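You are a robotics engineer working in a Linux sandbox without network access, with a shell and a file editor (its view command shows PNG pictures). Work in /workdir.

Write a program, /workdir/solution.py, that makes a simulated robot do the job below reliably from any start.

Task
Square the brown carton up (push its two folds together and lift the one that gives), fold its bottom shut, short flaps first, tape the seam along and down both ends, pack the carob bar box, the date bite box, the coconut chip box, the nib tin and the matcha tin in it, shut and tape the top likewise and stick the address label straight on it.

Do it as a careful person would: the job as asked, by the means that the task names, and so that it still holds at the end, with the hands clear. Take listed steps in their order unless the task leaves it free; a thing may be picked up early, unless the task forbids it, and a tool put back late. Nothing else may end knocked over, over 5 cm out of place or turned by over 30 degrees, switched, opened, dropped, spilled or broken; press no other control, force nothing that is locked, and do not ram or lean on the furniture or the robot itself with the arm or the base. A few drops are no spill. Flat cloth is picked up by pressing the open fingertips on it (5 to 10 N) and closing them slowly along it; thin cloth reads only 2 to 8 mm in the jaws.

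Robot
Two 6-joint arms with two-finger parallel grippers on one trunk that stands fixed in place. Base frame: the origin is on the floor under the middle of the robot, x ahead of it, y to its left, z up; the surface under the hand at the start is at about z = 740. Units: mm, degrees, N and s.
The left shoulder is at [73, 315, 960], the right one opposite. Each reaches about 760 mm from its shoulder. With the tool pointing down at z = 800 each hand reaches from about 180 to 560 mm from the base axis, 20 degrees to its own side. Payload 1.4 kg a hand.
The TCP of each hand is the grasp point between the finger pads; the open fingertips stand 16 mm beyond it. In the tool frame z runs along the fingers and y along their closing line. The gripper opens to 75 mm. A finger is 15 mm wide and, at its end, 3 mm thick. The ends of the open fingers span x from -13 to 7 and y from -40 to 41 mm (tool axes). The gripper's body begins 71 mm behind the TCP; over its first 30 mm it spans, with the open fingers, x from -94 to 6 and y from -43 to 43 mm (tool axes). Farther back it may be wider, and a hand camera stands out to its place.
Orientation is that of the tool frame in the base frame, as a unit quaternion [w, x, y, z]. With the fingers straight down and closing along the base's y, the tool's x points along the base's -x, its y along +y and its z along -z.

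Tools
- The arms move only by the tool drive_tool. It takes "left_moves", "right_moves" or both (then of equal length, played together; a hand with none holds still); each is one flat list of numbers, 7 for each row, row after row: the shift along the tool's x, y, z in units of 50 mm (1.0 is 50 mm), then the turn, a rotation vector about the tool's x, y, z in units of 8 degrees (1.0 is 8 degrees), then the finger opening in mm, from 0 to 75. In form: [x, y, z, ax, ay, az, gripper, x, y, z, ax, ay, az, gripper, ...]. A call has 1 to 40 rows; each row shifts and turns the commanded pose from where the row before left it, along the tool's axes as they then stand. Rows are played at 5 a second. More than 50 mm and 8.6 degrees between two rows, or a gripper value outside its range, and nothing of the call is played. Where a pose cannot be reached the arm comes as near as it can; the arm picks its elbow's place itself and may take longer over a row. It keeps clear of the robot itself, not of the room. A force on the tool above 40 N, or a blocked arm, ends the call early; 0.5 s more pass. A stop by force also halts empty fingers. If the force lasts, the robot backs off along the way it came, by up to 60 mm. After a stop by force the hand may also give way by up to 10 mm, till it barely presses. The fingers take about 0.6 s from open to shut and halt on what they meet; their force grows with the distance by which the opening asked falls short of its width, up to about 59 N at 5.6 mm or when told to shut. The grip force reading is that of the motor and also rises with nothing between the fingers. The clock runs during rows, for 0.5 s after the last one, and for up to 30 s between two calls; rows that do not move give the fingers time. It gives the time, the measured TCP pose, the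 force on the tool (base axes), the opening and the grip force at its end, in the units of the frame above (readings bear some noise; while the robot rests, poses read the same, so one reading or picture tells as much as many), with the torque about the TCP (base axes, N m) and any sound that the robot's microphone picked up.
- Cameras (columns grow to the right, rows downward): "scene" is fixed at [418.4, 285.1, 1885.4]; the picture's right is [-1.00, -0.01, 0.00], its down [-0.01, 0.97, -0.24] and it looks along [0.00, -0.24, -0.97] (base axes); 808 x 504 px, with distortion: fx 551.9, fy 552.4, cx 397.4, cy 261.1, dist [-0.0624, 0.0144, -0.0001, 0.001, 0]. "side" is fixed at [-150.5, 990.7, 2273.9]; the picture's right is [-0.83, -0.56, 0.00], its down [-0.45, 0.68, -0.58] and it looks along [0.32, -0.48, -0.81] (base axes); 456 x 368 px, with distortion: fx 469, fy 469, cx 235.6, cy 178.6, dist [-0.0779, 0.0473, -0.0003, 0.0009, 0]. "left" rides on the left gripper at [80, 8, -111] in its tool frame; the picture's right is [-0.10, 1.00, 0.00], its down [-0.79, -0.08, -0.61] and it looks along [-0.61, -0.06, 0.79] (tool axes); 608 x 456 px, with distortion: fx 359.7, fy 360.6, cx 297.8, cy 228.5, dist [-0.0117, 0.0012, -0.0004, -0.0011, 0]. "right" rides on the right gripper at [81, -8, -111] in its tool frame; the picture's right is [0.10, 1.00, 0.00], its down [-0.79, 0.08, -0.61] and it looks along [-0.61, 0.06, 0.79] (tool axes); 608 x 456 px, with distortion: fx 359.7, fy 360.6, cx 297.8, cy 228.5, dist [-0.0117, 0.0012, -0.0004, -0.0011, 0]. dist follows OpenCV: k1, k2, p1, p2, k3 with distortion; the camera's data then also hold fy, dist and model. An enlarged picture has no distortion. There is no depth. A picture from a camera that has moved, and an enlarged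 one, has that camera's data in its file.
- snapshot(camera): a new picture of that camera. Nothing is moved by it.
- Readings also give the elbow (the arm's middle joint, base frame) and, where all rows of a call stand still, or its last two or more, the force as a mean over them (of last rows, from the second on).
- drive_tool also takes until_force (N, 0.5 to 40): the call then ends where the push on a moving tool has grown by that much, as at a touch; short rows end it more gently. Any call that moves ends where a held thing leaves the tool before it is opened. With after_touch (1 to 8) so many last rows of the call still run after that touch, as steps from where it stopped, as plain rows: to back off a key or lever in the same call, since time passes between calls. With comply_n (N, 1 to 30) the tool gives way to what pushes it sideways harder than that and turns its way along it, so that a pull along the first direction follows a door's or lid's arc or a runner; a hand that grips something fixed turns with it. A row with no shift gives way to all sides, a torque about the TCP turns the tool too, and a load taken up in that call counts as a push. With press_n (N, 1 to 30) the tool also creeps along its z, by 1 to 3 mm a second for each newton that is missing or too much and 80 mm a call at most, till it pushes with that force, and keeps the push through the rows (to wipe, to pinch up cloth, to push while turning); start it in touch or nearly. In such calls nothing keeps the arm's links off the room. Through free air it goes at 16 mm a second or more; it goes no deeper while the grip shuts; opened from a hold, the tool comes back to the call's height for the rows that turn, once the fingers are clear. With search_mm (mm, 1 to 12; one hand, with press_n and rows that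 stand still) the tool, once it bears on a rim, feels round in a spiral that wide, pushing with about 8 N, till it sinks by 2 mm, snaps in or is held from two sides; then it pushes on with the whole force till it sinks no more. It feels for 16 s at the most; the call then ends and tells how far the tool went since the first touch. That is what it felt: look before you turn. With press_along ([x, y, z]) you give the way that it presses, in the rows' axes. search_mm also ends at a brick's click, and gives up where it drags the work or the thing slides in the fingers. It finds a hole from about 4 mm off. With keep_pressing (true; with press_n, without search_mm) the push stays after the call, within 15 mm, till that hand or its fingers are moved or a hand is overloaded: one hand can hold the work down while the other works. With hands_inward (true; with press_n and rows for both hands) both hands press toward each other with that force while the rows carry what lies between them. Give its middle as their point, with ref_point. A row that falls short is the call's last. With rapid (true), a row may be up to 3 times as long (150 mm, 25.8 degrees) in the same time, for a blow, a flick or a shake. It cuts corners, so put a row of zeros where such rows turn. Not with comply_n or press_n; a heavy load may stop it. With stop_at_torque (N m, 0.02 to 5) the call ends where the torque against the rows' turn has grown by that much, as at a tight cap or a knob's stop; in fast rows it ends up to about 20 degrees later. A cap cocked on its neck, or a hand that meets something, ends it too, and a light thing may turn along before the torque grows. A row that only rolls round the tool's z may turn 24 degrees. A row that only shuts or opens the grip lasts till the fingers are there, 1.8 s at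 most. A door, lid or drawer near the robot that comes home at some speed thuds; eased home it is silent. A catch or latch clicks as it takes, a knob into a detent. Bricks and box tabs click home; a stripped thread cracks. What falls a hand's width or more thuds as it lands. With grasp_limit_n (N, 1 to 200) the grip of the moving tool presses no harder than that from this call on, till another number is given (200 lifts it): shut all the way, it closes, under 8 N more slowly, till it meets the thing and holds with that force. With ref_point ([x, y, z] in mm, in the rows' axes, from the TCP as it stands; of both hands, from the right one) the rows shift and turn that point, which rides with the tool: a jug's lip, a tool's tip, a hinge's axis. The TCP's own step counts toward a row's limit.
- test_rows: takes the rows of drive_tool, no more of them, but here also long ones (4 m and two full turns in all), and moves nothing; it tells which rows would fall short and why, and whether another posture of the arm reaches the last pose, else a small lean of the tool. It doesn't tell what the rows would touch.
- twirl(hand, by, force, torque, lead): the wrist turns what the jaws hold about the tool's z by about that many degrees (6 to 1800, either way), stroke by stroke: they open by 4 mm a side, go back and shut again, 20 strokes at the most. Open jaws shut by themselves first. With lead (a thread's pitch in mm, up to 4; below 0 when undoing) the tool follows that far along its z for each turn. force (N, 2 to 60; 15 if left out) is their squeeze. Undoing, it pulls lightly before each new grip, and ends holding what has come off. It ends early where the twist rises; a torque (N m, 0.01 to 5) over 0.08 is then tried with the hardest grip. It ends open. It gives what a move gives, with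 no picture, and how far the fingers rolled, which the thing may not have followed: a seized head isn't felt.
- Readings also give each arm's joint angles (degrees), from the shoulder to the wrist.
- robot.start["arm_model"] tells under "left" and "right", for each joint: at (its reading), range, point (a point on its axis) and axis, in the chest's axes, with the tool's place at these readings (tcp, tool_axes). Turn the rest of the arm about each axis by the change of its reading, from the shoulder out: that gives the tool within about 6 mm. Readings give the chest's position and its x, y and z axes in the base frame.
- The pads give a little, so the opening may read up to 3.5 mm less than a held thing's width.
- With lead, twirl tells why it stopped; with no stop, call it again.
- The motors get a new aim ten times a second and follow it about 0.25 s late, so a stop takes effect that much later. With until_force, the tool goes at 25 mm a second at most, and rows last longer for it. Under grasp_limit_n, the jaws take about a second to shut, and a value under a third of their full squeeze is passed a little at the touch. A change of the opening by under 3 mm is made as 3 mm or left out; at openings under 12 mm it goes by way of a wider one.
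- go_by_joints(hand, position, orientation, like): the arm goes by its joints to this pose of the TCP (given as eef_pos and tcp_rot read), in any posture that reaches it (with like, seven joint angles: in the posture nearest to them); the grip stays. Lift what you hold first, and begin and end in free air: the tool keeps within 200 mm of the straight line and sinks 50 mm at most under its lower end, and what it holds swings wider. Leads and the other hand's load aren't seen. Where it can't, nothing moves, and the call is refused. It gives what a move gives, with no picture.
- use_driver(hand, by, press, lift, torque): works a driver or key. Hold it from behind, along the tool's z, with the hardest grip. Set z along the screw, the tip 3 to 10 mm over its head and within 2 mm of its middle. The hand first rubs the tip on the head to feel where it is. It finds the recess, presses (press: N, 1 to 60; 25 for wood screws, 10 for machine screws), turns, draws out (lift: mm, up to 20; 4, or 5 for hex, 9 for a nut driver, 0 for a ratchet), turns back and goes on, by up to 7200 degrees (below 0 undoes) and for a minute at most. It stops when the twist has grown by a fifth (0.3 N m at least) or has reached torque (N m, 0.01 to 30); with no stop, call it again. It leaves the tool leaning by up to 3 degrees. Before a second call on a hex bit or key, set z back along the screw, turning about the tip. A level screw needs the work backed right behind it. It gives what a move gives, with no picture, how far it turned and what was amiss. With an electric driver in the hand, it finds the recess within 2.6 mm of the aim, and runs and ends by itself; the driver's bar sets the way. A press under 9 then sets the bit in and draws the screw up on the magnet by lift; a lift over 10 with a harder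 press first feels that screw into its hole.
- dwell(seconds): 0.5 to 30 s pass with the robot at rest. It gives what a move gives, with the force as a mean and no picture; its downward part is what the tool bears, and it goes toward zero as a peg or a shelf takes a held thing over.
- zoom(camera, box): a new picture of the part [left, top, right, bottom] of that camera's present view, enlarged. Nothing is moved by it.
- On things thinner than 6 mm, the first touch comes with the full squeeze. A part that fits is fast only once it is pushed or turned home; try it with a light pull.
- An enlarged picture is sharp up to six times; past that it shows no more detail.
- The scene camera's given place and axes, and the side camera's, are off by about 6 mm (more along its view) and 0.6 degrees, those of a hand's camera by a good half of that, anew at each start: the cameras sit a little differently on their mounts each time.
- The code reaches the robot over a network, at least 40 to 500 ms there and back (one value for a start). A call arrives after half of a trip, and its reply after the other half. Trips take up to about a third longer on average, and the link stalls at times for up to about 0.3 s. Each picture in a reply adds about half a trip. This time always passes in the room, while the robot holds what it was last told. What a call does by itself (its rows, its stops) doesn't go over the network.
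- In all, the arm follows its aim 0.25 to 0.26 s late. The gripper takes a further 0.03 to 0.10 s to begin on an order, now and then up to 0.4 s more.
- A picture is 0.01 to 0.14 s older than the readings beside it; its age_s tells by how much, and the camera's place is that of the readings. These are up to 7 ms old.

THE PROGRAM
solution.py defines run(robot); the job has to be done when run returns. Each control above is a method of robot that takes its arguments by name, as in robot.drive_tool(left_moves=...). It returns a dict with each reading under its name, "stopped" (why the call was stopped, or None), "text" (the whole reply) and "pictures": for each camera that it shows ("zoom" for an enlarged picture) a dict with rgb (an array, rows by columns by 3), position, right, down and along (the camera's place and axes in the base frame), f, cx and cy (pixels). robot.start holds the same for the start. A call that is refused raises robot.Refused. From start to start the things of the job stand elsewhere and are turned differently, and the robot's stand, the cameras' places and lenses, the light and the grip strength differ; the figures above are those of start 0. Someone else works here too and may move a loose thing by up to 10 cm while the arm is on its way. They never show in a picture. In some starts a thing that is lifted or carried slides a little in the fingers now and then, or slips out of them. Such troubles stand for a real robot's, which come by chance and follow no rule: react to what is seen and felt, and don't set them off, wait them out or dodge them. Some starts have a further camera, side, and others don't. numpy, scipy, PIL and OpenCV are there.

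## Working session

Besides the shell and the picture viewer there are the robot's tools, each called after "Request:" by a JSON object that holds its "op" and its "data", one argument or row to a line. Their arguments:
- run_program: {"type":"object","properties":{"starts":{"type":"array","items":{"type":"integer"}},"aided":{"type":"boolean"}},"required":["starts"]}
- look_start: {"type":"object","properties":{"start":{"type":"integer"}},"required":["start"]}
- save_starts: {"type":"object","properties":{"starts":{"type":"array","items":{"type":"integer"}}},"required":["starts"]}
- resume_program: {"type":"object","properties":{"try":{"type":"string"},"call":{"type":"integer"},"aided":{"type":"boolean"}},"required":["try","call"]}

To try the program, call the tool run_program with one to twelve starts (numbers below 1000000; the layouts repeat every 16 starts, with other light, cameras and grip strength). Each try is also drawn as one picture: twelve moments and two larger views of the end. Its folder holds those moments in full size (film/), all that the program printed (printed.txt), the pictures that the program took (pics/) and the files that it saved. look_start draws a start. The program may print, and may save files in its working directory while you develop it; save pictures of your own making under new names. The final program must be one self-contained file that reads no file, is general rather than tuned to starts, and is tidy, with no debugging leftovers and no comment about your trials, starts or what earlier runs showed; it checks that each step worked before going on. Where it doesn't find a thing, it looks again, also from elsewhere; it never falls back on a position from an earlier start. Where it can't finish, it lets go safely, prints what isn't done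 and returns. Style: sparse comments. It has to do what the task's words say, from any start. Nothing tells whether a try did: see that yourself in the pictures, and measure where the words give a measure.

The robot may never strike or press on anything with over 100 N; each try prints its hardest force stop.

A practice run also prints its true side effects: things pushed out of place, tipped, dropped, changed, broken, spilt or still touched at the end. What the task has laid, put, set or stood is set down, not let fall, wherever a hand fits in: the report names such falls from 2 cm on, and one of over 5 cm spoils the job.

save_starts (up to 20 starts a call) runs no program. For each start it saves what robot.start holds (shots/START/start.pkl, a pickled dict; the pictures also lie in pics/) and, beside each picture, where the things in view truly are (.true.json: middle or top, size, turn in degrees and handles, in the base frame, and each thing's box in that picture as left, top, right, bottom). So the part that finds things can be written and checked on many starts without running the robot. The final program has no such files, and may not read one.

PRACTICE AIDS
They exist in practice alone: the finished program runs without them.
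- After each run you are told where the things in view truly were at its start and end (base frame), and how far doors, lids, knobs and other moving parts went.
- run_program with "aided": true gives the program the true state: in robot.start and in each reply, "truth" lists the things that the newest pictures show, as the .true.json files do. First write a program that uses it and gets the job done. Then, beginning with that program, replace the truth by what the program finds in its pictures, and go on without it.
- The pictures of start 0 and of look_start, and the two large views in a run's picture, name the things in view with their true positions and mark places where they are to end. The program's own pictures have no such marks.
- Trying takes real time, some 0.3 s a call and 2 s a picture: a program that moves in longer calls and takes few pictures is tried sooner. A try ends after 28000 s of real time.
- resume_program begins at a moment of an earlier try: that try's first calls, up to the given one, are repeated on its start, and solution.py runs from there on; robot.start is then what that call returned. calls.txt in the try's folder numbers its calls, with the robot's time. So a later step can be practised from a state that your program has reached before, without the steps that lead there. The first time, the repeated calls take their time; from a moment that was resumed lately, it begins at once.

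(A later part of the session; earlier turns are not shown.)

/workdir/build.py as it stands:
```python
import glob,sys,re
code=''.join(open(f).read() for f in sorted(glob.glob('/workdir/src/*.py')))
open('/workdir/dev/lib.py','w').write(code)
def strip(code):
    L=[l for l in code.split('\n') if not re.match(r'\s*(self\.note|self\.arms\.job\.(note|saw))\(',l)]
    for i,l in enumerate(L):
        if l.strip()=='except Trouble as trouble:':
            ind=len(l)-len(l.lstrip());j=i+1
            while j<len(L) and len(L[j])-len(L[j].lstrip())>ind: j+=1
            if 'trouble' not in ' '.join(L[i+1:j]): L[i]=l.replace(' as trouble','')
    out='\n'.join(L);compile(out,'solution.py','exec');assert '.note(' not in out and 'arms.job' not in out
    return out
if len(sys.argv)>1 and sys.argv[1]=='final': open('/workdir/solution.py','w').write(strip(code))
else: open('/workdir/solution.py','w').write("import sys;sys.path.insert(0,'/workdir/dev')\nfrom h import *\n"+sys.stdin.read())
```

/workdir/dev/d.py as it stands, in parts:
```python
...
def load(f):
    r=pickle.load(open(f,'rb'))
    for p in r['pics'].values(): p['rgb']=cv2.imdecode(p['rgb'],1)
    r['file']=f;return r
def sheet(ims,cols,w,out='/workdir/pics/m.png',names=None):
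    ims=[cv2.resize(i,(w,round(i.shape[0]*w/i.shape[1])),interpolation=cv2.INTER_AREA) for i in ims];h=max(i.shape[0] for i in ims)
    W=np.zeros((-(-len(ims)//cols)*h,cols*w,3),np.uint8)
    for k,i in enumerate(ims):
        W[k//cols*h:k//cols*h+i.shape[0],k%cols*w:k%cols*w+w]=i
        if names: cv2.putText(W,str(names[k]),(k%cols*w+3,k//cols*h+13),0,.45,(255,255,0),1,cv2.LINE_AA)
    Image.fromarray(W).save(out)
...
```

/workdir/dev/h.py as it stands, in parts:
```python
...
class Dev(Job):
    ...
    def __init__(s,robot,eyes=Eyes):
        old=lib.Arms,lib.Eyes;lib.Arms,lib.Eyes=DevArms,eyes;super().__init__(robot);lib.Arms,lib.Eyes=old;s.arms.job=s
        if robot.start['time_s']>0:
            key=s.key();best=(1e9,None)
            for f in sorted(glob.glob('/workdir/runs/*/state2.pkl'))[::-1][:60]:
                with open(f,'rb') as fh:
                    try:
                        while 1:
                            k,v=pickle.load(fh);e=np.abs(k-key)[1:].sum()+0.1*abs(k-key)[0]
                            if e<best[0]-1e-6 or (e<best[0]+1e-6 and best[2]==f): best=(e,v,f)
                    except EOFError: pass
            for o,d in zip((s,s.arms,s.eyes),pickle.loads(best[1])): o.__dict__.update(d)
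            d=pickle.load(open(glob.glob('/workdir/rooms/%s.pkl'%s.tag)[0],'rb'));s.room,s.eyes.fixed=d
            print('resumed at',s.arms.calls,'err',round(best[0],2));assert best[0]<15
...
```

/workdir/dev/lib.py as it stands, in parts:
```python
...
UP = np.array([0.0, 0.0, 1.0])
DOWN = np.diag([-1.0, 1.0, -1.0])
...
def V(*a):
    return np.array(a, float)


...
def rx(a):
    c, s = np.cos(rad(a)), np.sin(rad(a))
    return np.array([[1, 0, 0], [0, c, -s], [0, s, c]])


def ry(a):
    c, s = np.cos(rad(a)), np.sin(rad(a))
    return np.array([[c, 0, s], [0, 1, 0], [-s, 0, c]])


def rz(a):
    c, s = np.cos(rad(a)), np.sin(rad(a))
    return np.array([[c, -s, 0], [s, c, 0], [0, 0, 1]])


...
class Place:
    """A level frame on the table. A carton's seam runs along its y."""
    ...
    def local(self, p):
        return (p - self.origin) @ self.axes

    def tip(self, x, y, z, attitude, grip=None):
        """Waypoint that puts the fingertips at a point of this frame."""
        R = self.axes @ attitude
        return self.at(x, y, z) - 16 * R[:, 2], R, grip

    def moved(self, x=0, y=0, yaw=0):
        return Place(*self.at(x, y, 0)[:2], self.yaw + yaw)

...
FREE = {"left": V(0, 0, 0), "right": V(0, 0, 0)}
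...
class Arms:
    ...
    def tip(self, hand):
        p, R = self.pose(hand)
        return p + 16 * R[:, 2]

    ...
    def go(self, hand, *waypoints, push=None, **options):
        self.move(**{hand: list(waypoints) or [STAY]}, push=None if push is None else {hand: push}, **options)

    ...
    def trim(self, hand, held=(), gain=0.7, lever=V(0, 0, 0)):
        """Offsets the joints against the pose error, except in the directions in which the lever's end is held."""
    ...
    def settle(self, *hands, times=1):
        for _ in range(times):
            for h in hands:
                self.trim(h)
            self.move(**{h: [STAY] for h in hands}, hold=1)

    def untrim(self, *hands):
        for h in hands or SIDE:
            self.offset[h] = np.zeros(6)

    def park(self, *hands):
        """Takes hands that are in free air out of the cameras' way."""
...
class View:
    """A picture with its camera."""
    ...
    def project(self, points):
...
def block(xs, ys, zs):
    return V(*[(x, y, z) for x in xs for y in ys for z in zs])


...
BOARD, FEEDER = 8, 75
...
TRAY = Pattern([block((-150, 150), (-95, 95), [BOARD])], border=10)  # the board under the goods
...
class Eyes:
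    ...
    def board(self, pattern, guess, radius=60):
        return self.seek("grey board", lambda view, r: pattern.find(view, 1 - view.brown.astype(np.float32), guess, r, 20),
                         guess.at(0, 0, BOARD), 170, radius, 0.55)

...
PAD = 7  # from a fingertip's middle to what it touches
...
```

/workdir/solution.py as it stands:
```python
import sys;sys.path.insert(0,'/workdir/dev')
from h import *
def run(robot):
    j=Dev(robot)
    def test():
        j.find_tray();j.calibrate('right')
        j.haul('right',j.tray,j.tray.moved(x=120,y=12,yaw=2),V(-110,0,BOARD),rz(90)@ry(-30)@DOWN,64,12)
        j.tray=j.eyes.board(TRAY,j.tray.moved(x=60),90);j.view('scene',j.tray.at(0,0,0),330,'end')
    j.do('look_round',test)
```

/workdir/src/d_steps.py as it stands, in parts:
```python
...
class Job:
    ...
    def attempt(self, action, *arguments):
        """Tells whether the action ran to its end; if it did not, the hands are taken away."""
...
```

Request:
{"op": "run_program", "data": {
  "starts": [11],
  "aided": true
}}

```text
start 11: the program ran to its end; ended at 90 s after 59 calls; force stops 0; side effects: none; picture: runs/136_start11/film.png
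truly, at the start (base frame, mm): brown carton middle [265.0, -236.0, 742.0], turned -156.0 degrees; carob bar box middle [357.0, 47.0, 764.0], turned -134.0 degrees; brown carton inside top [247.0, -195.0, 818.0], turned -156.0 degrees; date bite box middle [414.0, -9.0, 766.0], turned -134.0 degrees; coconut chip box middle [468.0, -62.0, 766.0], turned -134.0 degrees; nib tin middle [551.0, -80.0, 767.0], turned -134.0 degrees; matcha tin middle [488.0, -145.0, 767.0], turned -134.0 degrees; address label middle [206.0, -633.0, 815.0], turned -133.0 degrees; brown carton left top flap middle [331.0, -300.0, 748.0], turned to 0.0 degrees (shut 90.0, open 0.0); brown carton front top flap middle [301.0, -318.0, 742.0], turned to 0.0 degrees (shut 90.0, open 0.0); brown carton left wall middle [297.0, -222.0, 748.0], turned to 2.0 degrees (shut 90.0, open 0.0); brown carton back top flap middle [163.0, -378.0, 751.0], turned to 0.0 degrees (shut 90.0, open 0.0); brown carton back wall middle [128.0, -297.0, 751.0], turned to 178.0 degrees (shut 90.0, open 0.0); brown carton left bottom flap middle [263.0, -144.0, 748.0], turned to 0.0 degrees (shut 90.0, open 0.0); brown carton front bottom flap middle [229.0, -155.0, 742.0], turned to 0.0 degrees (shut 90.0, open 0.0); brown carton back bottom flap middle [92.0, -215.0, 751.0], turned to 0.0 degrees (shut 90.0, open 0.0)
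truly, at the end (base frame, mm): brown carton middle [265.0, -236.0, 742.0], turned -156.0 degrees; carob bar box middle [447.0, -34.0, 764.0], turned -132.0 degrees; brown carton inside top [247.0, -195.0, 818.0], turned -156.0 degrees; date bite box middle [505.0, -76.0, 766.0], turned -121.0 degrees; coconut chip box middle [543.0, -103.0, 766.0], turned -121.0 degrees; nib tin middle [597.0, -112.0, 763.0], turned -130.0 degrees; matcha tin middle [497.0, -159.0, 767.0], turned -151.0 degrees; address label middle [206.0, -633.0, 815.0], turned -133.0 degrees; brown carton back top flap middle [163.0, -378.0, 751.0], turned to 0.0 degrees (shut 90.0, open 0.0); brown carton back wall middle [128.0, -297.0, 751.0], turned to 178.0 degrees (shut 90.0, open 0.0); red tape gun middle [-7.0, -503.0, 777.0], turned -34.0 degrees; tape gun board middle [-2.0, -499.0, 744.0], turned -134.0 degrees; brown carton front top flap middle [301.0, -318.0, 742.0], turned to 0.0 degrees (shut 90.0, open 0.0); brown carton back bottom flap middle [92.0, -215.0, 751.0], turned to 0.0 degrees (shut 90.0, open 0.0); brown carton left top flap middle [331.0, -300.0, 748.0], turned to 0.0 degrees (shut 90.0, open 0.0); label feeder middle [225.0, -651.0, 777.0], turned -133.0 degrees
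truly, parts that move: brown carton left top flap turns from 90 (shut) to 0 (open) degrees: 0 at the start, 0 to 0 on the way, 0 at the end; brown carton front top flap turns from 90 (shut) to 0 (open) degrees: 0 at the start, 0 to 0 on the way, 0 at the end; brown carton left wall turns from 90 (shut) to 0 (open) degrees: 2 at the start, 2 to 2 on the way, 2 at the end; brown carton back top flap turns from 90 (shut) to 0 (open) degrees: 0 at the start, 0 to 0 on the way, 0 at the end; brown carton back wall turns from 90 (shut) to 0 (open) degrees: 178 at the start, 178 to 178 on the way, 178 at the end; brown carton left bottom flap turns from 90 (shut) to 0 (open) degrees: 0 at the start, 0 to 0 on the way, 0 at the end; brown carton front bottom flap turns from 90 (shut) to 0 (open) degrees: 0 at the start, 0 to 0 on the way, 0 at the end; brown carton back bottom flap turns from 90 (shut) to 0 (open) degrees: 0 at the start, 0 to 0 on the way, 0 at the end
#4 saw flat carton scene 267,-243,-66 0.81 err 0,0,1
#5 saw flat carton scene 267,-243,-66 0.79 err 0,0,1
#8 saw carob bar box scene 355,36,-45 0.70 err -4,-4,-1
#9 saw carob bar box scene 355,36,-45 0.73 err -4,-4,-1
#10 saw date bite box scene 412,-18,-43 0.55 err -4,-2,1
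#11 saw date bite box scene 412,-18,-45 0.68 err -4,-2,-1
#12 saw coconut chip box scene 465,-70,-44 0.57 err -5,-1,0
#13 saw coconut chip box scene 465,-70,-44 0.61 err -5,-1,0
#14 saw nib tin scene 547,-87,52 0.70 err -6,0,-84
#15 saw nib tin scene 547,-87,52 0.70 err -6,0,-84
#16 saw matcha tin scene 486,-151,43 0.74 err -4,1,87
#17 saw matcha tin scene 486,-151,43 0.74 err -4,1,87
#18 saw grey board scene 433,-42,-44 0.82 err 433,464,0
#40 build right 10 1,0,2,-8,-2,-2,-17,-12,7,0,-1,0,6,-1,-4,0,0,0
#40 build right 10 1,0,2,-8,-2,-2,-18,-12,6,0,-1,0,6,-1,-4,0,0,0
#42 saw flat carton scene 267,-243,-66 0.79 err 0,0,1
#49 haul -73,9,9 3,-6,0 -9,4,9
#50 haul -32,12,8 2,-6,0 -11,2,13
#51 haul 8,13,8 2,-5,0 -12,3,13
#57 saw grey board scene 434,-43,-44 0.72 err -5,-5,0
```

```bash
cd /workdir && grep "==" runs/132_start32/log.txt | tr '\n' ' '; python build.py <<'E'
def run(robot):
    j=Dev(robot);j.quiet=('saw',);a=j.arms
    j.tray=j.eyes.board(TRAY,Place(434,313,0))
    for i,(f,A,o) in enumerate(((6,ry(-20)@DOWN,50),(14,ry(-20)@DOWN,50),(24,ry(-20)@DOWN,50),(14,ry(-45)@DOWN,50),(14,rx(25)@ry(-10)@DOWN,40))):
        t=j.tray;d=-30 if i%2==0 else 30
        j.attempt(j.haul,'left',t,t.moved(y=d),V(0,0,BOARD),A,o,f)
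        j.tray=j.eyes.board(TRAY,t);print('force',f,'asked',d,'moved',I(t.local(j.tray.origin)),I(j.tray.yaw-t.yaw))
E
```

```text
== survey done #70 t108 == square done #104 t223 == stand done #116 t254 == fold_flaps done #195 t461 == tape done #284 t661 == turn_over done #306 t710 == pack done #418 t998 == fold_flaps done #495 t1156 == tape done #568 t1320 == gun_back done #586 t1355 == stick_label done #625 t1456 
```

Request:
{"op": "resume_program", "data": {
  "try": "132_start32",
  "call": 418,
  "aided": true
}}

```text
start 32: the program ran to its end; ended at 1128 s after 66 calls; force stops 0; side effects: none; picture: runs/137_start32/film.png
truly, at the start (base frame, mm): brown carton middle [489.0, 40.0, 742.0], turned -115.0 degrees; carob bar box middle [330.0, 310.0, 764.0], turned -88.0 degrees; brown carton inside top [448.0, 59.0, 818.0], turned -115.0 degrees; date bite box middle [410.0, 313.0, 766.0], turned -88.0 degrees; coconut chip box middle [485.0, 315.0, 766.0], turned -88.0 degrees; nib tin middle [555.0, 363.0, 767.0], turned -88.0 degrees; matcha tin middle [558.0, 273.0, 767.0], turned -88.0 degrees; address label middle [726.0, -340.0, 815.0], turned -100.0 degrees; brown carton back bottom flap middle [345.0, -59.0, 751.0], turned to 0.0 degrees (shut 90.0, open 0.0); brown carton back wall middle [426.0, -96.0, 751.0], turned to 178.0 degrees (shut 90.0, open 0.0); brown carton front bottom flap middle [408.0, 77.0, 742.0], turned to 0.0 degrees (shut 90.0, open 0.0); brown carton left bottom flap middle [427.0, 107.0, 748.0], turned to 0.0 degrees (shut 90.0, open 0.0); brown carton back top flap middle [506.0, -134.0, 751.0], turned to 0.0 degrees (shut 90.0, open 0.0); brown carton left wall middle [504.0, 72.0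, 748.0], turned to 2.0 degrees (shut 90.0, open 0.0); brown carton front top flap middle [569.0, 2.0, 742.0], turned to 0.0 degrees (shut 90.0, open 0.0); brown carton left top flap middle [581.0, 36.0, 748.0], turned to 0.0 degrees (shut 90.0, open 0.0)
truly, at the end (base frame, mm): brown carton middle [310.0, -35.0, 792.0], turned 105.0 degrees; carob bar box middle [418.0, -32.0, 763.0], turned -76.0 degrees; brown carton inside top [384.0, -16.0, 748.0], turned 105.0 degrees; date bite box middle [351.0, -47.0, 764.0], turned -73.0 degrees; coconut chip box middle [352.0, -46.0, 800.0], turned -77.0 degrees; nib tin middle [433.0, -59.0, 799.0], turned -173.0 degrees; matcha tin middle [414.0, -5.0, 796.0], turned -158.0 degrees; address label middle [726.0, -340.0, 815.0], turned -100.0 degrees; red tape gun middle [470.0, -380.0, 777.0], turned 51.0 degrees; tape gun board middle [450.0, -347.0, 744.0], turned -104.0 degrees; brown carton left top flap middle [412.0, -124.0, 877.0], turned to -1.5 degrees (shut 90.0, open 0.0); snack board middle [440.0, 313.0, 744.0], turned -88.0 degrees; brown carton left wall middle [412.0, -123.0, 792.0], turned to 89.5 degrees (shut 90.0, open 0.0); brown carton front top flap middle [309.0, -35.0, 881.0], turned to -1.4 degrees (shut 90.0, open 0.0); brown carton right top flap middle [356.0, 93.0, 877.0], turned to 0.4 degrees (shut 90.0, open 0.0)
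truly, parts that move: brown carton back bottom flap turns from 90 (shut) to 0 (open) degrees: 0 at the start, -33.2 to 90.3 on the way, 90.1 at the end; brown carton back wall turns from 90 (shut) to 0 (open) degrees: 178 at the start, 45 to 178 on the way, 90.5 at the end; brown carton front bottom flap turns from 90 (shut) to 0 (open) degrees: 0 at the start, -10.7 to 90.3 on the way, 90.1 at the end; brown carton left bottom flap turns from 90 (shut) to 0 (open) degrees: 0 at the start, 0 to 106.2 on the way, 89.8 at the end; brown carton back top flap turns from 90 (shut) to 0 (open) degrees: 0 at the start, -2.1 to 2.8 on the way, -0.9 at the end; brown carton left wall turns from 90 (shut) to 0 (open) degrees: 2 at the start, 2 to 135 on the way, 89.5 at the end; brown carton front top flap turns from 90 (shut) to 0 (open) degrees: 0 at the start, -1.8 to 5.4 on the way, -1.4 at the end; brown carton left top flap turns from 90 (shut) to 0 (open) degrees: 0 at the start, -3 to 1.9 on the way, -1.5 at the end
resumed at 418 err 0.73
#426 haul 0,-8,14 -1,-21,-6 -5,8,10
force 6 asked -30 moved 0,0,0 0
#439 haul 3,22,13 -3,7,-5 -5,-11,14
force 14 asked 30 moved 0,0,0 0
#452 haul -2,-15,10 2,-14,-3 -6,19,27
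force 24 asked -30 moved 0,0,0 0
#465 haul 14,69,15 -13,-37,-6 -1,-2,10
force 14 asked 30 moved 0,0,0 0
#478 haul -4,-10,20 4,-18,-12 -3,12,16
force 14 asked -30 moved 0,0,0 0
```

```bash
cd /workdir && python build.py <<'E'
def run(robot):
    j=Dev(robot);j.quiet=('saw',);a=j.arms
    t=j.tray=j.eyes.board(TRAY,Place(434,313,0))
    def tips(x,z): return t.tip(x-150-PAD,0,z,DOWN,70)
    a.go('left',tips(-18,110),by_joints=True,hold=0);a.go('left',tips(-18,20),speed=15);a.settle('left');a.go('left',tips(-18,-2),speed=4)
    for x in (0,10,20,30,40):
        a.go('left',tips(x,-2),speed=4,push=6*t.axes[:,0]);a.trim('left',[UP]);print(x,I(t.local(a.tip('left'))),I(a.now['left_wrist_force']))
    a.untrim();a.go('left',tips(10,8),tips(10,110),speed=10,hold=0,push=FREE['left']);a.park('left')
    j.tray=j.eyes.board(TRAY,t);print('moved',I(t.local(j.tray.origin)),I(j.tray.yaw-t.yaw))
E
```

```text
(no output)
```

Request:
{"op": "resume_program", "data": {
  "try": "132_start32",
  "call": 418,
  "aided": true
}}

```text
start 32: the program crashed; ended at 998 s after 0 calls; force stops 0; side effects: none; picture: runs/138_start32/film.png
truly, at the start (base frame, mm): brown carton middle [489.0, 40.0, 742.0], turned -115.0 degrees; carob bar box middle [330.0, 310.0, 764.0], turned -88.0 degrees; brown carton inside top [448.0, 59.0, 818.0], turned -115.0 degrees; date bite box middle [410.0, 313.0, 766.0], turned -88.0 degrees; coconut chip box middle [485.0, 315.0, 766.0], turned -88.0 degrees; nib tin middle [555.0, 363.0, 767.0], turned -88.0 degrees; matcha tin middle [558.0, 273.0, 767.0], turned -88.0 degrees; address label middle [726.0, -340.0, 815.0], turned -100.0 degrees; brown carton back bottom flap middle [345.0, -59.0, 751.0], turned to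 0.0 degrees (shut 90.0, open 0.0); brown carton back wall middle [426.0, -96.0, 751.0], turned to 178.0 degrees (shut 90.0, open 0.0); brown carton front bottom flap middle [408.0, 77.0, 742.0], turned to 0.0 degrees (shut 90.0, open 0.0); brown carton left bottom flap middle [427.0, 107.0, 748.0], turned to 0.0 degrees (shut 90.0, open 0.0); brown carton back top flap middle [506.0, -134.0, 751.0], turned to 0.0 degrees (shut 90.0, open 0.0); brown carton left wall middle [504.0, 72.0, 748.0], turned to 2.0 degrees (shut 90.0, open 0.0); brown carton front top flap middle [569.0, 2.0, 742.0], turned to 0.0 degrees (shut 90.0, open 0.0); brown carton left top flap middle [581.0, 36.0, 748.0], turned to 0.0 degrees (shut 90.0, open 0.0)
truly, at the end (base frame, mm): brown carton middle [310.0, -35.0, 792.0], turned 105.0 degrees; carob bar box middle [418.0, -32.0, 763.0], turned -76.0 degrees; brown carton inside top [384.0, -16.0, 748.0], turned 105.0 degrees; date bite box middle [351.0, -47.0, 764.0], turned -73.0 degrees; coconut chip box middle [352.0, -46.0, 800.0], turned -77.0 degrees; nib tin middle [433.0, -59.0, 799.0], turned -173.0 degrees; matcha tin middle [414.0, -5.0, 796.0], turned -158.0 degrees; address label middle [726.0, -340.0, 815.0], turned -100.0 degrees; red tape gun middle [470.0, -380.0, 777.0], turned 51.0 degrees; tape gun board middle [450.0, -347.0, 744.0], turned -104.0 degrees; brown carton left top flap middle [412.0, -124.0, 877.0], turned to -1.5 degrees (shut 90.0, open 0.0); snack board middle [440.0, 314.0, 744.0], turned -88.0 degrees; brown carton left wall middle [412.0, -123.0, 792.0], turned to 89.5 degrees (shut 90.0, open 0.0); brown carton front top flap middle [309.0, -35.0, 881.0], turned to -1.4 degrees (shut 90.0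, open 0.0); brown carton right top flap middle [356.0, 93.0, 877.0], turned to 0.4 degrees (shut 90.0, open 0.0)
truly, parts that move: brown carton back bottom flap turns from 90 (shut) to 0 (open) degrees: 0 at the start, 0 to 0 on the way, 0 at the end; brown carton back wall turns from 90 (shut) to 0 (open) degrees: 178 at the start, 178 to 178 on the way, 178 at the end; brown carton front bottom flap turns from 90 (shut) to 0 (open) degrees: 0 at the start, 0 to 0 on the way, 0 at the end; brown carton left bottom flap turns from 90 (shut) to 0 (open) degrees: 0 at the start, 0 to 0 on the way, 0 at the end; brown carton back top flap turns from 90 (shut) to 0 (open) degrees: 0 at the start, 0 to 0 on the way, 0 at the end; brown carton left wall turns from 90 (shut) to 0 (open) degrees: 2 at the start, 2 to 89.5 on the way, 89.5 at the end; brown carton front top flap turns from 90 (shut) to 0 (open) degrees: 0 at the start, -1.4 to 0 on the way, -1.4 at the end; brown carton left top flap turns from 90 (shut) to 0 (open) degrees: 0 at the start, -1.5 to 0 on the way, -1.5 at the end
resumed at 419 err 0.0
Traceback (most recent call last):
  File "solution.py", line 5, in run
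    t=j.tray=j.eyes.board(TRAY,Place(434,313,0))
             ~~~~~~~~~~~~^^^^^^^^^^^^^^^^^^^^^^^
  File "/workdir/dev/lib.py", line 1073, in board
    return self.seek("grey board", lambda view, r: pattern.find(view, 1 - view.brown.astype(np.float32), guess, r, 20),
           ~~~~~~~~~^^^^^^^^^^^^^^^^^^^^^^^^^^^^^^^^^^^^^^^^^^^^^^^^^^^^^^^^^^^^^^^^^^^^^^^^^^^^^^^^^^^^^^^^^^^^^^^^^^^
  File "/workdir/dev/lib.py", line 985, in seek
    view = self.look(camera, around, size + r) if camera else self.from_hand(around)
           ~~~~~~~~~^^^^^^^^^^^^^^^^^^^^^^^^^^
  File "/workdir/dev/lib.py", line 955, in look
    whole = self.fixed[camera]
            ~~~~~~~~~~^^^^^^^^
KeyError: 'scene'
```

```bash
cd /workdir && sed -i 's/s.room,s.eyes.fixed=d$/s.eyes.fixed=d[1];s.__dict__["room"]=d[0]/' dev/h.py && grep -c 's.__dict__\["room"\]' dev/h.py; grep "== pack" runs/132_start33/log.txt; sed -i 's/Place(434,313,0)/Place(382,302,0)/' solution.py
```

```text
1
== pack done #433 t925
```

Request:
{"op": "resume_program", "data": {
  "try": "132_start33",
  "call": 433,
  "aided": true
}}

```text
start 33: the program ran to its end; ended at 977 s after 35 calls; force stops 0; side effects: none; picture: runs/139_start33/film.png
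truly, at the start (base frame, mm): brown carton middle [408.0, 44.0, 742.0], turned -111.0 degrees; carob bar box middle [272.0, 303.0, 764.0], turned -91.0 degrees; brown carton inside top [366.0, 60.0, 818.0], turned -111.0 degrees; date bite box middle [352.0, 302.0, 766.0], turned -91.0 degrees; coconut chip box middle [427.0, 301.0, 766.0], turned -91.0 degrees; nib tin middle [499.0, 344.0, 767.0], turned -91.0 degrees; matcha tin middle [498.0, 254.0, 767.0], turned -91.0 degrees; address label middle [671.0, -341.0, 815.0], turned -76.0 degrees; brown carton back bottom flap middle [271.0, -64.0, 751.0], turned to 0.0 degrees (shut 90.0, open 0.0); brown carton right bottom flap middle [262.0, -98.0, 744.0], turned to -0.0 degrees (shut 90.0, open 0.0); brown carton back wall middle [354.0, -96.0, 751.0], turned to 178.0 degrees (shut 90.0, open 0.0); brown carton front bottom flap middle [325.0, 76.0, 742.0], turned to 0.0 degrees (shut 90.0, open 0.0); brown carton left bottom flap middle [342.0, 107.0, 748.0], turned to 0.0 degrees (shut 90.0, open 0.0); brown carton left wall middle [421.0, 77.0, 748.0], turned to 2.0 degrees (shut 90.0, open 0.0); brown carton back top flap middle [437.0, -128.0, 751.0], turned to 0.0 degrees (shut 90.0, open 0.0); brown carton front top flap middle [491.0, 12.0, 742.0], turned to 0.0 degrees (shut 90.0, open 0.0)
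truly, at the end (base frame, mm): brown carton middle [333.0, -35.0, 792.0], turned 103.0 degrees; carob bar box middle [444.0, -30.0, 763.0], turned -75.0 degrees; brown carton inside top [407.0, -17.0, 748.0], turned 103.0 degrees; date bite box middle [377.0, -49.0, 764.0], turned -76.0 degrees; coconut chip box middle [373.0, -48.0, 800.0], turned -78.0 degrees; nib tin middle [454.0, -62.0, 799.0], turned -176.0 degrees; matcha tin middle [435.0, -3.0, 796.0], turned -159.0 degrees; address label middle [671.0, -341.0, 815.0], turned -76.0 degrees; snack board middle [382.0, 301.0, 744.0], turned -91.0 degrees; red tape gun middle [399.0, -347.0, 777.0], turned 46.0 degrees; tape gun board middle [392.0, -331.0, 744.0], turned -85.0 degrees; brown carton right top flap middle [380.0, 96.0, 877.0], turned to -1.5 degrees (shut 90.0, open 0.0); brown carton right wall middle [381.0, 95.0, 792.0], turned to 87.8 degrees (shut 90.0, open 0.0); brown carton left top flap middle [433.0, -124.0, 877.0], turned to -1.4 degrees (shut 90.0, open 0.0); brown carton front top flap middle [333.0, -34.0, 881.0], turned to 1.1 degrees (shut 90.0, open 0.0)
truly, parts that move: brown carton back bottom flap turns from 90 (shut) to 0 (open) degrees: 0 at the start, -32 to 90.3 on the way, 90.1 at the end; brown carton right bottom flap turns from 90 (shut) to 0 (open) degrees: -0 at the start, -0.2 to 105 on the way, 89.8 at the end; brown carton back wall turns from 90 (shut) to 0 (open) degrees: 178 at the start, 45 to 178 on the way, 92.2 at the end; brown carton front bottom flap turns from 90 (shut) to 0 (open) degrees: 0 at the start, -12 to 90.3 on the way, 90.1 at the end; brown carton left bottom flap turns from 90 (shut) to 0 (open) degrees: 0 at the start, 0 to 104.6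 on the way, 89.8 at the end; brown carton left wall turns from 90 (shut) to 0 (open) degrees: 2 at the start, 2 to 135 on the way, 87.8 at the end; brown carton back top flap turns from 90 (shut) to 0 (open) degrees: 0 at the start, -1.4 to 2.1 on the way, 1.5 at the end; brown carton front top flap turns from 90 (shut) to 0 (open) degrees: 0 at the start, -0.2 to 1.5 on the way, 1.1 at the end
resumed at 433 err 0.82
#435 ## left hand out of reach, approached as far as the arm can: row 6 (row 6: the arm would meet the robot's body; short by 5.0 mm and 1.0 degrees)
#439 ## left hand out of reach, approached as far as the arm can: row 3 (row 3: the arm would meet the robot's body; short by 7.0 mm and 1.0 degrees)
#441 ## left hand out of reach, approached as far as the arm can: row 1 (row 1: the arm would meet the robot's body; short by 16.0 mm and 1.0 degrees)
#443 ## left hand out of reach, approached as far as the arm can: row 1 (row 1: the arm would meet the robot's body; short by 17.0 mm and 1.0 degrees)
#446 ## left hand out of reach, approached as far as the arm can: row 1 (row 1: the arm would meet the robot's body; short by 7.0 mm and 1.0 degrees)
#448 ## left hand out of reach, approached as far as the arm can: row 1 (row 1: the arm would meet the robot's body; short by 6.0 mm and 0.0 degrees)
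#450 ## left hand out of reach, approached as far as the arm can: row 1 (row 1: the arm would meet the robot's body; short by 5.0 mm and 0.0 degrees)
#452 ## left hand out of reach, approached as far as the arm can: row 1 (row 1: the arm would meet the robot's body; short by 3.0 mm and 0.0 degrees)
0 -165,7,165 1,-1,1
#454 ## left hand out of reach, approached as far as the arm can: row 7 (row 7: the arm would meet the robot's body; short by 3.0 mm and 0.0 degrees)
#456 ## left hand out of reach, approached as far as the arm can: row 35 (row 35: the arm would meet the robot's body; short by 3.0 mm and 0.0 degrees)
10 -118,1,17 -1,1,0
20 -98,0,10 -5,3,13
#459 ## left hand out of reach, approached as far as the arm can: row 1 (row 1: the arm would meet the robot's body; short by 21.0 mm and 4.0 degrees)
30 -98,1,9 -3,1,14
40 -98,1,9 -3,2,12
#463 ## left hand out of reach, approached as far as the arm can: row 2 (row 2: the arm would meet the robot's body; short by 10.0 mm and 1.0 degrees)
moved 0,0,0 -1
```

```bash
cd /workdir && python build.py <<'E'
def run(robot):
    j=Dev(robot);j.quiet=('saw',);a=j.arms
    t=j.tray=j.eyes.board(TRAY,Place(382,302,0))
    def tips(x,z): return t.tip(0,95+PAD-x,z,rz(-90)@DOWN,70)
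    a.go('left',tips(-18,110),by_joints=True,hold=0);a.go('left',tips(-18,20),speed=15);a.settle('left');a.go('left',tips(-18,-2),speed=4)
    for x in (0,10,20,30,40):
        a.go('left',tips(x,-2),speed=4,push=-6*t.axes[:,1]);a.trim('left',[UP]);print(x,I(t.local(a.tip('left'))),I(a.now['left_wrist_force']))
    a.untrim();a.go('left',tips(-5,8),tips(-5,110),speed=10,hold=0,push=FREE['left']);a.park('left')
    j.tray=j.eyes.board(TRAY,t);print('moved',I(t.local(j.tray.origin)),I(j.tray.yaw-t.yaw))
E
```

```text
(no output)
```

Request:
{"op": "resume_program", "data": {
  "try": "132_start33",
  "call": 433,
  "aided": true
}}

```text
start 33: the program ran to its end; ended at 957 s after 14 calls; force stops 0; side effects: none; picture: runs/140_start33/film.png
truly, at the start (base frame, mm): brown carton middle [408.0, 44.0, 742.0], turned -111.0 degrees; carob bar box middle [272.0, 303.0, 764.0], turned -91.0 degrees; brown carton inside top [366.0, 60.0, 818.0], turned -111.0 degrees; date bite box middle [352.0, 302.0, 766.0], turned -91.0 degrees; coconut chip box middle [427.0, 301.0, 766.0], turned -91.0 degrees; nib tin middle [499.0, 344.0, 767.0], turned -91.0 degrees; matcha tin middle [498.0, 254.0, 767.0], turned -91.0 degrees; address label middle [671.0, -341.0, 815.0], turned -76.0 degrees; brown carton back bottom flap middle [271.0, -64.0, 751.0], turned to 0.0 degrees (shut 90.0, open 0.0); brown carton right bottom flap middle [262.0, -98.0, 744.0], turned to -0.0 degrees (shut 90.0, open 0.0); brown carton back wall middle [354.0, -96.0, 751.0], turned to 178.0 degrees (shut 90.0, open 0.0); brown carton front bottom flap middle [325.0, 76.0, 742.0], turned to 0.0 degrees (shut 90.0, open 0.0); brown carton left bottom flap middle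 [342.0, 107.0, 748.0], turned to 0.0 degrees (shut 90.0, open 0.0); brown carton left wall middle [421.0, 77.0, 748.0], turned to 2.0 degrees (shut 90.0, open 0.0); brown carton back top flap middle [437.0, -128.0, 751.0], turned to 0.0 degrees (shut 90.0, open 0.0); brown carton front top flap middle [491.0, 12.0, 742.0], turned to 0.0 degrees (shut 90.0, open 0.0)
truly, at the end (base frame, mm): brown carton middle [333.0, -35.0, 792.0], turned 103.0 degrees; carob bar box middle [444.0, -30.0, 763.0], turned -75.0 degrees; brown carton inside top [407.0, -17.0, 748.0], turned 103.0 degrees; date bite box middle [377.0, -49.0, 764.0], turned -76.0 degrees; coconut chip box middle [373.0, -48.0, 800.0], turned -78.0 degrees; nib tin middle [454.0, -62.0, 799.0], turned -176.0 degrees; matcha tin middle [435.0, -3.0, 796.0], turned -159.0 degrees; address label middle [671.0, -341.0, 815.0], turned -76.0 degrees; snack board middle [386.0, 261.0, 744.0], turned -89.0 degrees; red tape gun middle [399.0, -347.0, 777.0], turned 46.0 degrees; tape gun board middle [392.0, -331.0, 744.0], turned -85.0 degrees; brown carton right top flap middle [380.0, 96.0, 877.0], turned to -1.5 degrees (shut 90.0, open 0.0); brown carton right wall middle [381.0, 95.0, 792.0], turned to 87.8 degrees (shut 90.0, open 0.0); brown carton left top flap middle [433.0, -124.0, 877.0], turned to -1.4 degrees (shut 90.0, open 0.0); brown carton front top flap middle [333.0, -34.0, 881.0], turned to 1.1 degrees (shut 90.0, open 0.0)
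truly, parts that move: brown carton back bottom flap turns from 90 (shut) to 0 (open) degrees: 0 at the start, 0 to 90.1 on the way, 90.1 at the end; brown carton right bottom flap turns from 90 (shut) to 0 (open) degrees: -0 at the start, -0 to 89.8 on the way, 89.8 at the end; brown carton back wall turns from 90 (shut) to 0 (open) degrees: 178 at the start, 92.2 to 178 on the way, 92.2 at the end; brown carton front bottom flap turns from 90 (shut) to 0 (open) degrees: 0 at the start, 0 to 0 on the way, 0 at the end; brown carton left bottom flap turns from 90 (shut) to 0 (open) degrees: 0 at the start, 0 to 0 on the way, 0 at the end; brown carton left wall turns from 90 (shut) to 0 (open) degrees: 2 at the start, 2 to 2 on the way, 2 at the end; brown carton back top flap turns from 90 (shut) to 0 (open) degrees: 0 at the start, 0 to 1.5 on the way, 1.5 at the end; brown carton front top flap turns from 90 (shut) to 0 (open) degrees: 0 at the start, 0 to 1.1 on the way, 1.1 at the end
resumed at 434 err 0.0
0 3,104,2 2,6,3
10 3,91,2 4,6,2
20 3,84,3 4,7,2
30 4,72,3 4,6,4
40 3,61,4 3,7,4
moved 4,-40,0 1
```

```bash
cd /workdir && grep -n "def hold_aside" -A34 src/d_steps.py; cd dev; cat > w6.py <<'E'
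from d import *
ims=[]
for s,c in((11,'scene'),(11,'side'),(59,'scene'),(27,'scene')):
    p=pickle.load(open(f'/workdir/shots/{s}/start.pkl','rb'))['pictures'][c];im=cv2.resize(p['rgb'],None,fx=760/p['rgb'].shape[1],fy=760/p['rgb'].shape[1])
    v=View(p);k=760/p['rgb'].shape[1];F=Place(0,0,-44)
    for a,b in[((612,195,0),(612,-225,0)),((612,195,0),(760,195,260)),((612,-225,0),(760,-225,260)),((760,195,260),(760,-225,260))]:
        cv2.line(im,*np.round(v.project(V(F.at(*a),F.at(*b)))*k).astype(int).tolist(),(0,255,0),1,cv2.LINE_AA)
    B=block((-86,163),(-440,440),(808,858))
    for i in range(8):
        for j in range(i):
            if (B[i]!=B[j]).sum()==1: cv2.polylines(im,[np.round(v.project(np.linspace(B[i],B[j],9))*k).astype(np.int32)],False,(255,0,255),1,cv2.LINE_AA)
    ims.append(im[:520])
sheet(ims,2,700)
E
python w6.py
```

```text
580:    def hold_aside(self):
581-        arms, A = self.arms, along_seam(20, 22)
582-        arms.untrim("left")
583-        arms.shift("left", self.box.axes @ V(0, 25, 25), speed=6, hold=0, push=FREE["left"])
584-        arms.go("left", self.box.tip(60, 60, self.top + 25, A, 0), self.box.tip(57, 15, self.top + 20, A), speed=10)
585-        arms.settle("left")
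586-        arms.go("left", self.box.tip(57, 15, self.top - 2, A), speed=6, hold=0)
587-        arms.go("left", push=-HOLD * UP, ramp=4, hold=3)
588-
589-    def with_gun(self, y, z, tilt):
590-        """Pose of the hand that has the gun's roller over the seam, z above the carton's top."""
591-        A = self.box.axes @ np.array([[0, 0, -1], [0, -1, 0], [-1, 0, 0]]) @ rz(-tilt)
592-        return self.box.at(0, y, self.top + z) + A @ (TAPE_GRIP - ROLLER), A @ TAPE_HAND, None
593-
594-    def roller_at(self):
595-        p, R = self.arms.pose("right")
596-        return (self.box.local(p + R @ TAPE_HAND.T @ (ROLLER - TAPE_GRIP)) - self.top * UP)[1:]
597-
598-    def roll(self, *points, force=(0, 0), contact=None, gain=0.5, **options):
599-        """Takes the roller through (y, z, tilt) with a force along y and z; gives the y and z that it reached."""
600-        arms, box = self.arms, self.box
601-        path = [self.with_gun(*point) for point in points]
602-        lever, push = box.at(0, points[-1][0], self.top + points[-1][1]) - path[-1][0], box.axes @ V(0, *force)
603-        brace = -HOLD * UP - np.clip(force[0], -5, 6) * box.axes[:, 1]
604-        arms.move(right=path, push={"right": np.r_[push + 4 * UP, np.cross(lever / 1000, push)], "left": brace}, **options)
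605-        if gain:
606-            arms.trim("right", [box.axes[:, contact]] if contact else [], gain, lever)
607-        self.note("roll", points[-1], force, "->", self.roller_at(), arms.width("right"), " ".join(arms.sounds))
608-        return self.roller_at()
609-
610-    def run_tape(self):
611-        arms, roll = self.arms, self.roll
612-        del arms.sounds[:]
613-        arms.go("right", self.with_gun(-150, 30, 10), by_joints=True, hold=0, push=4 * UP)
614-        roll((-150, -10, 10), speed=15, gain=0.8)
```

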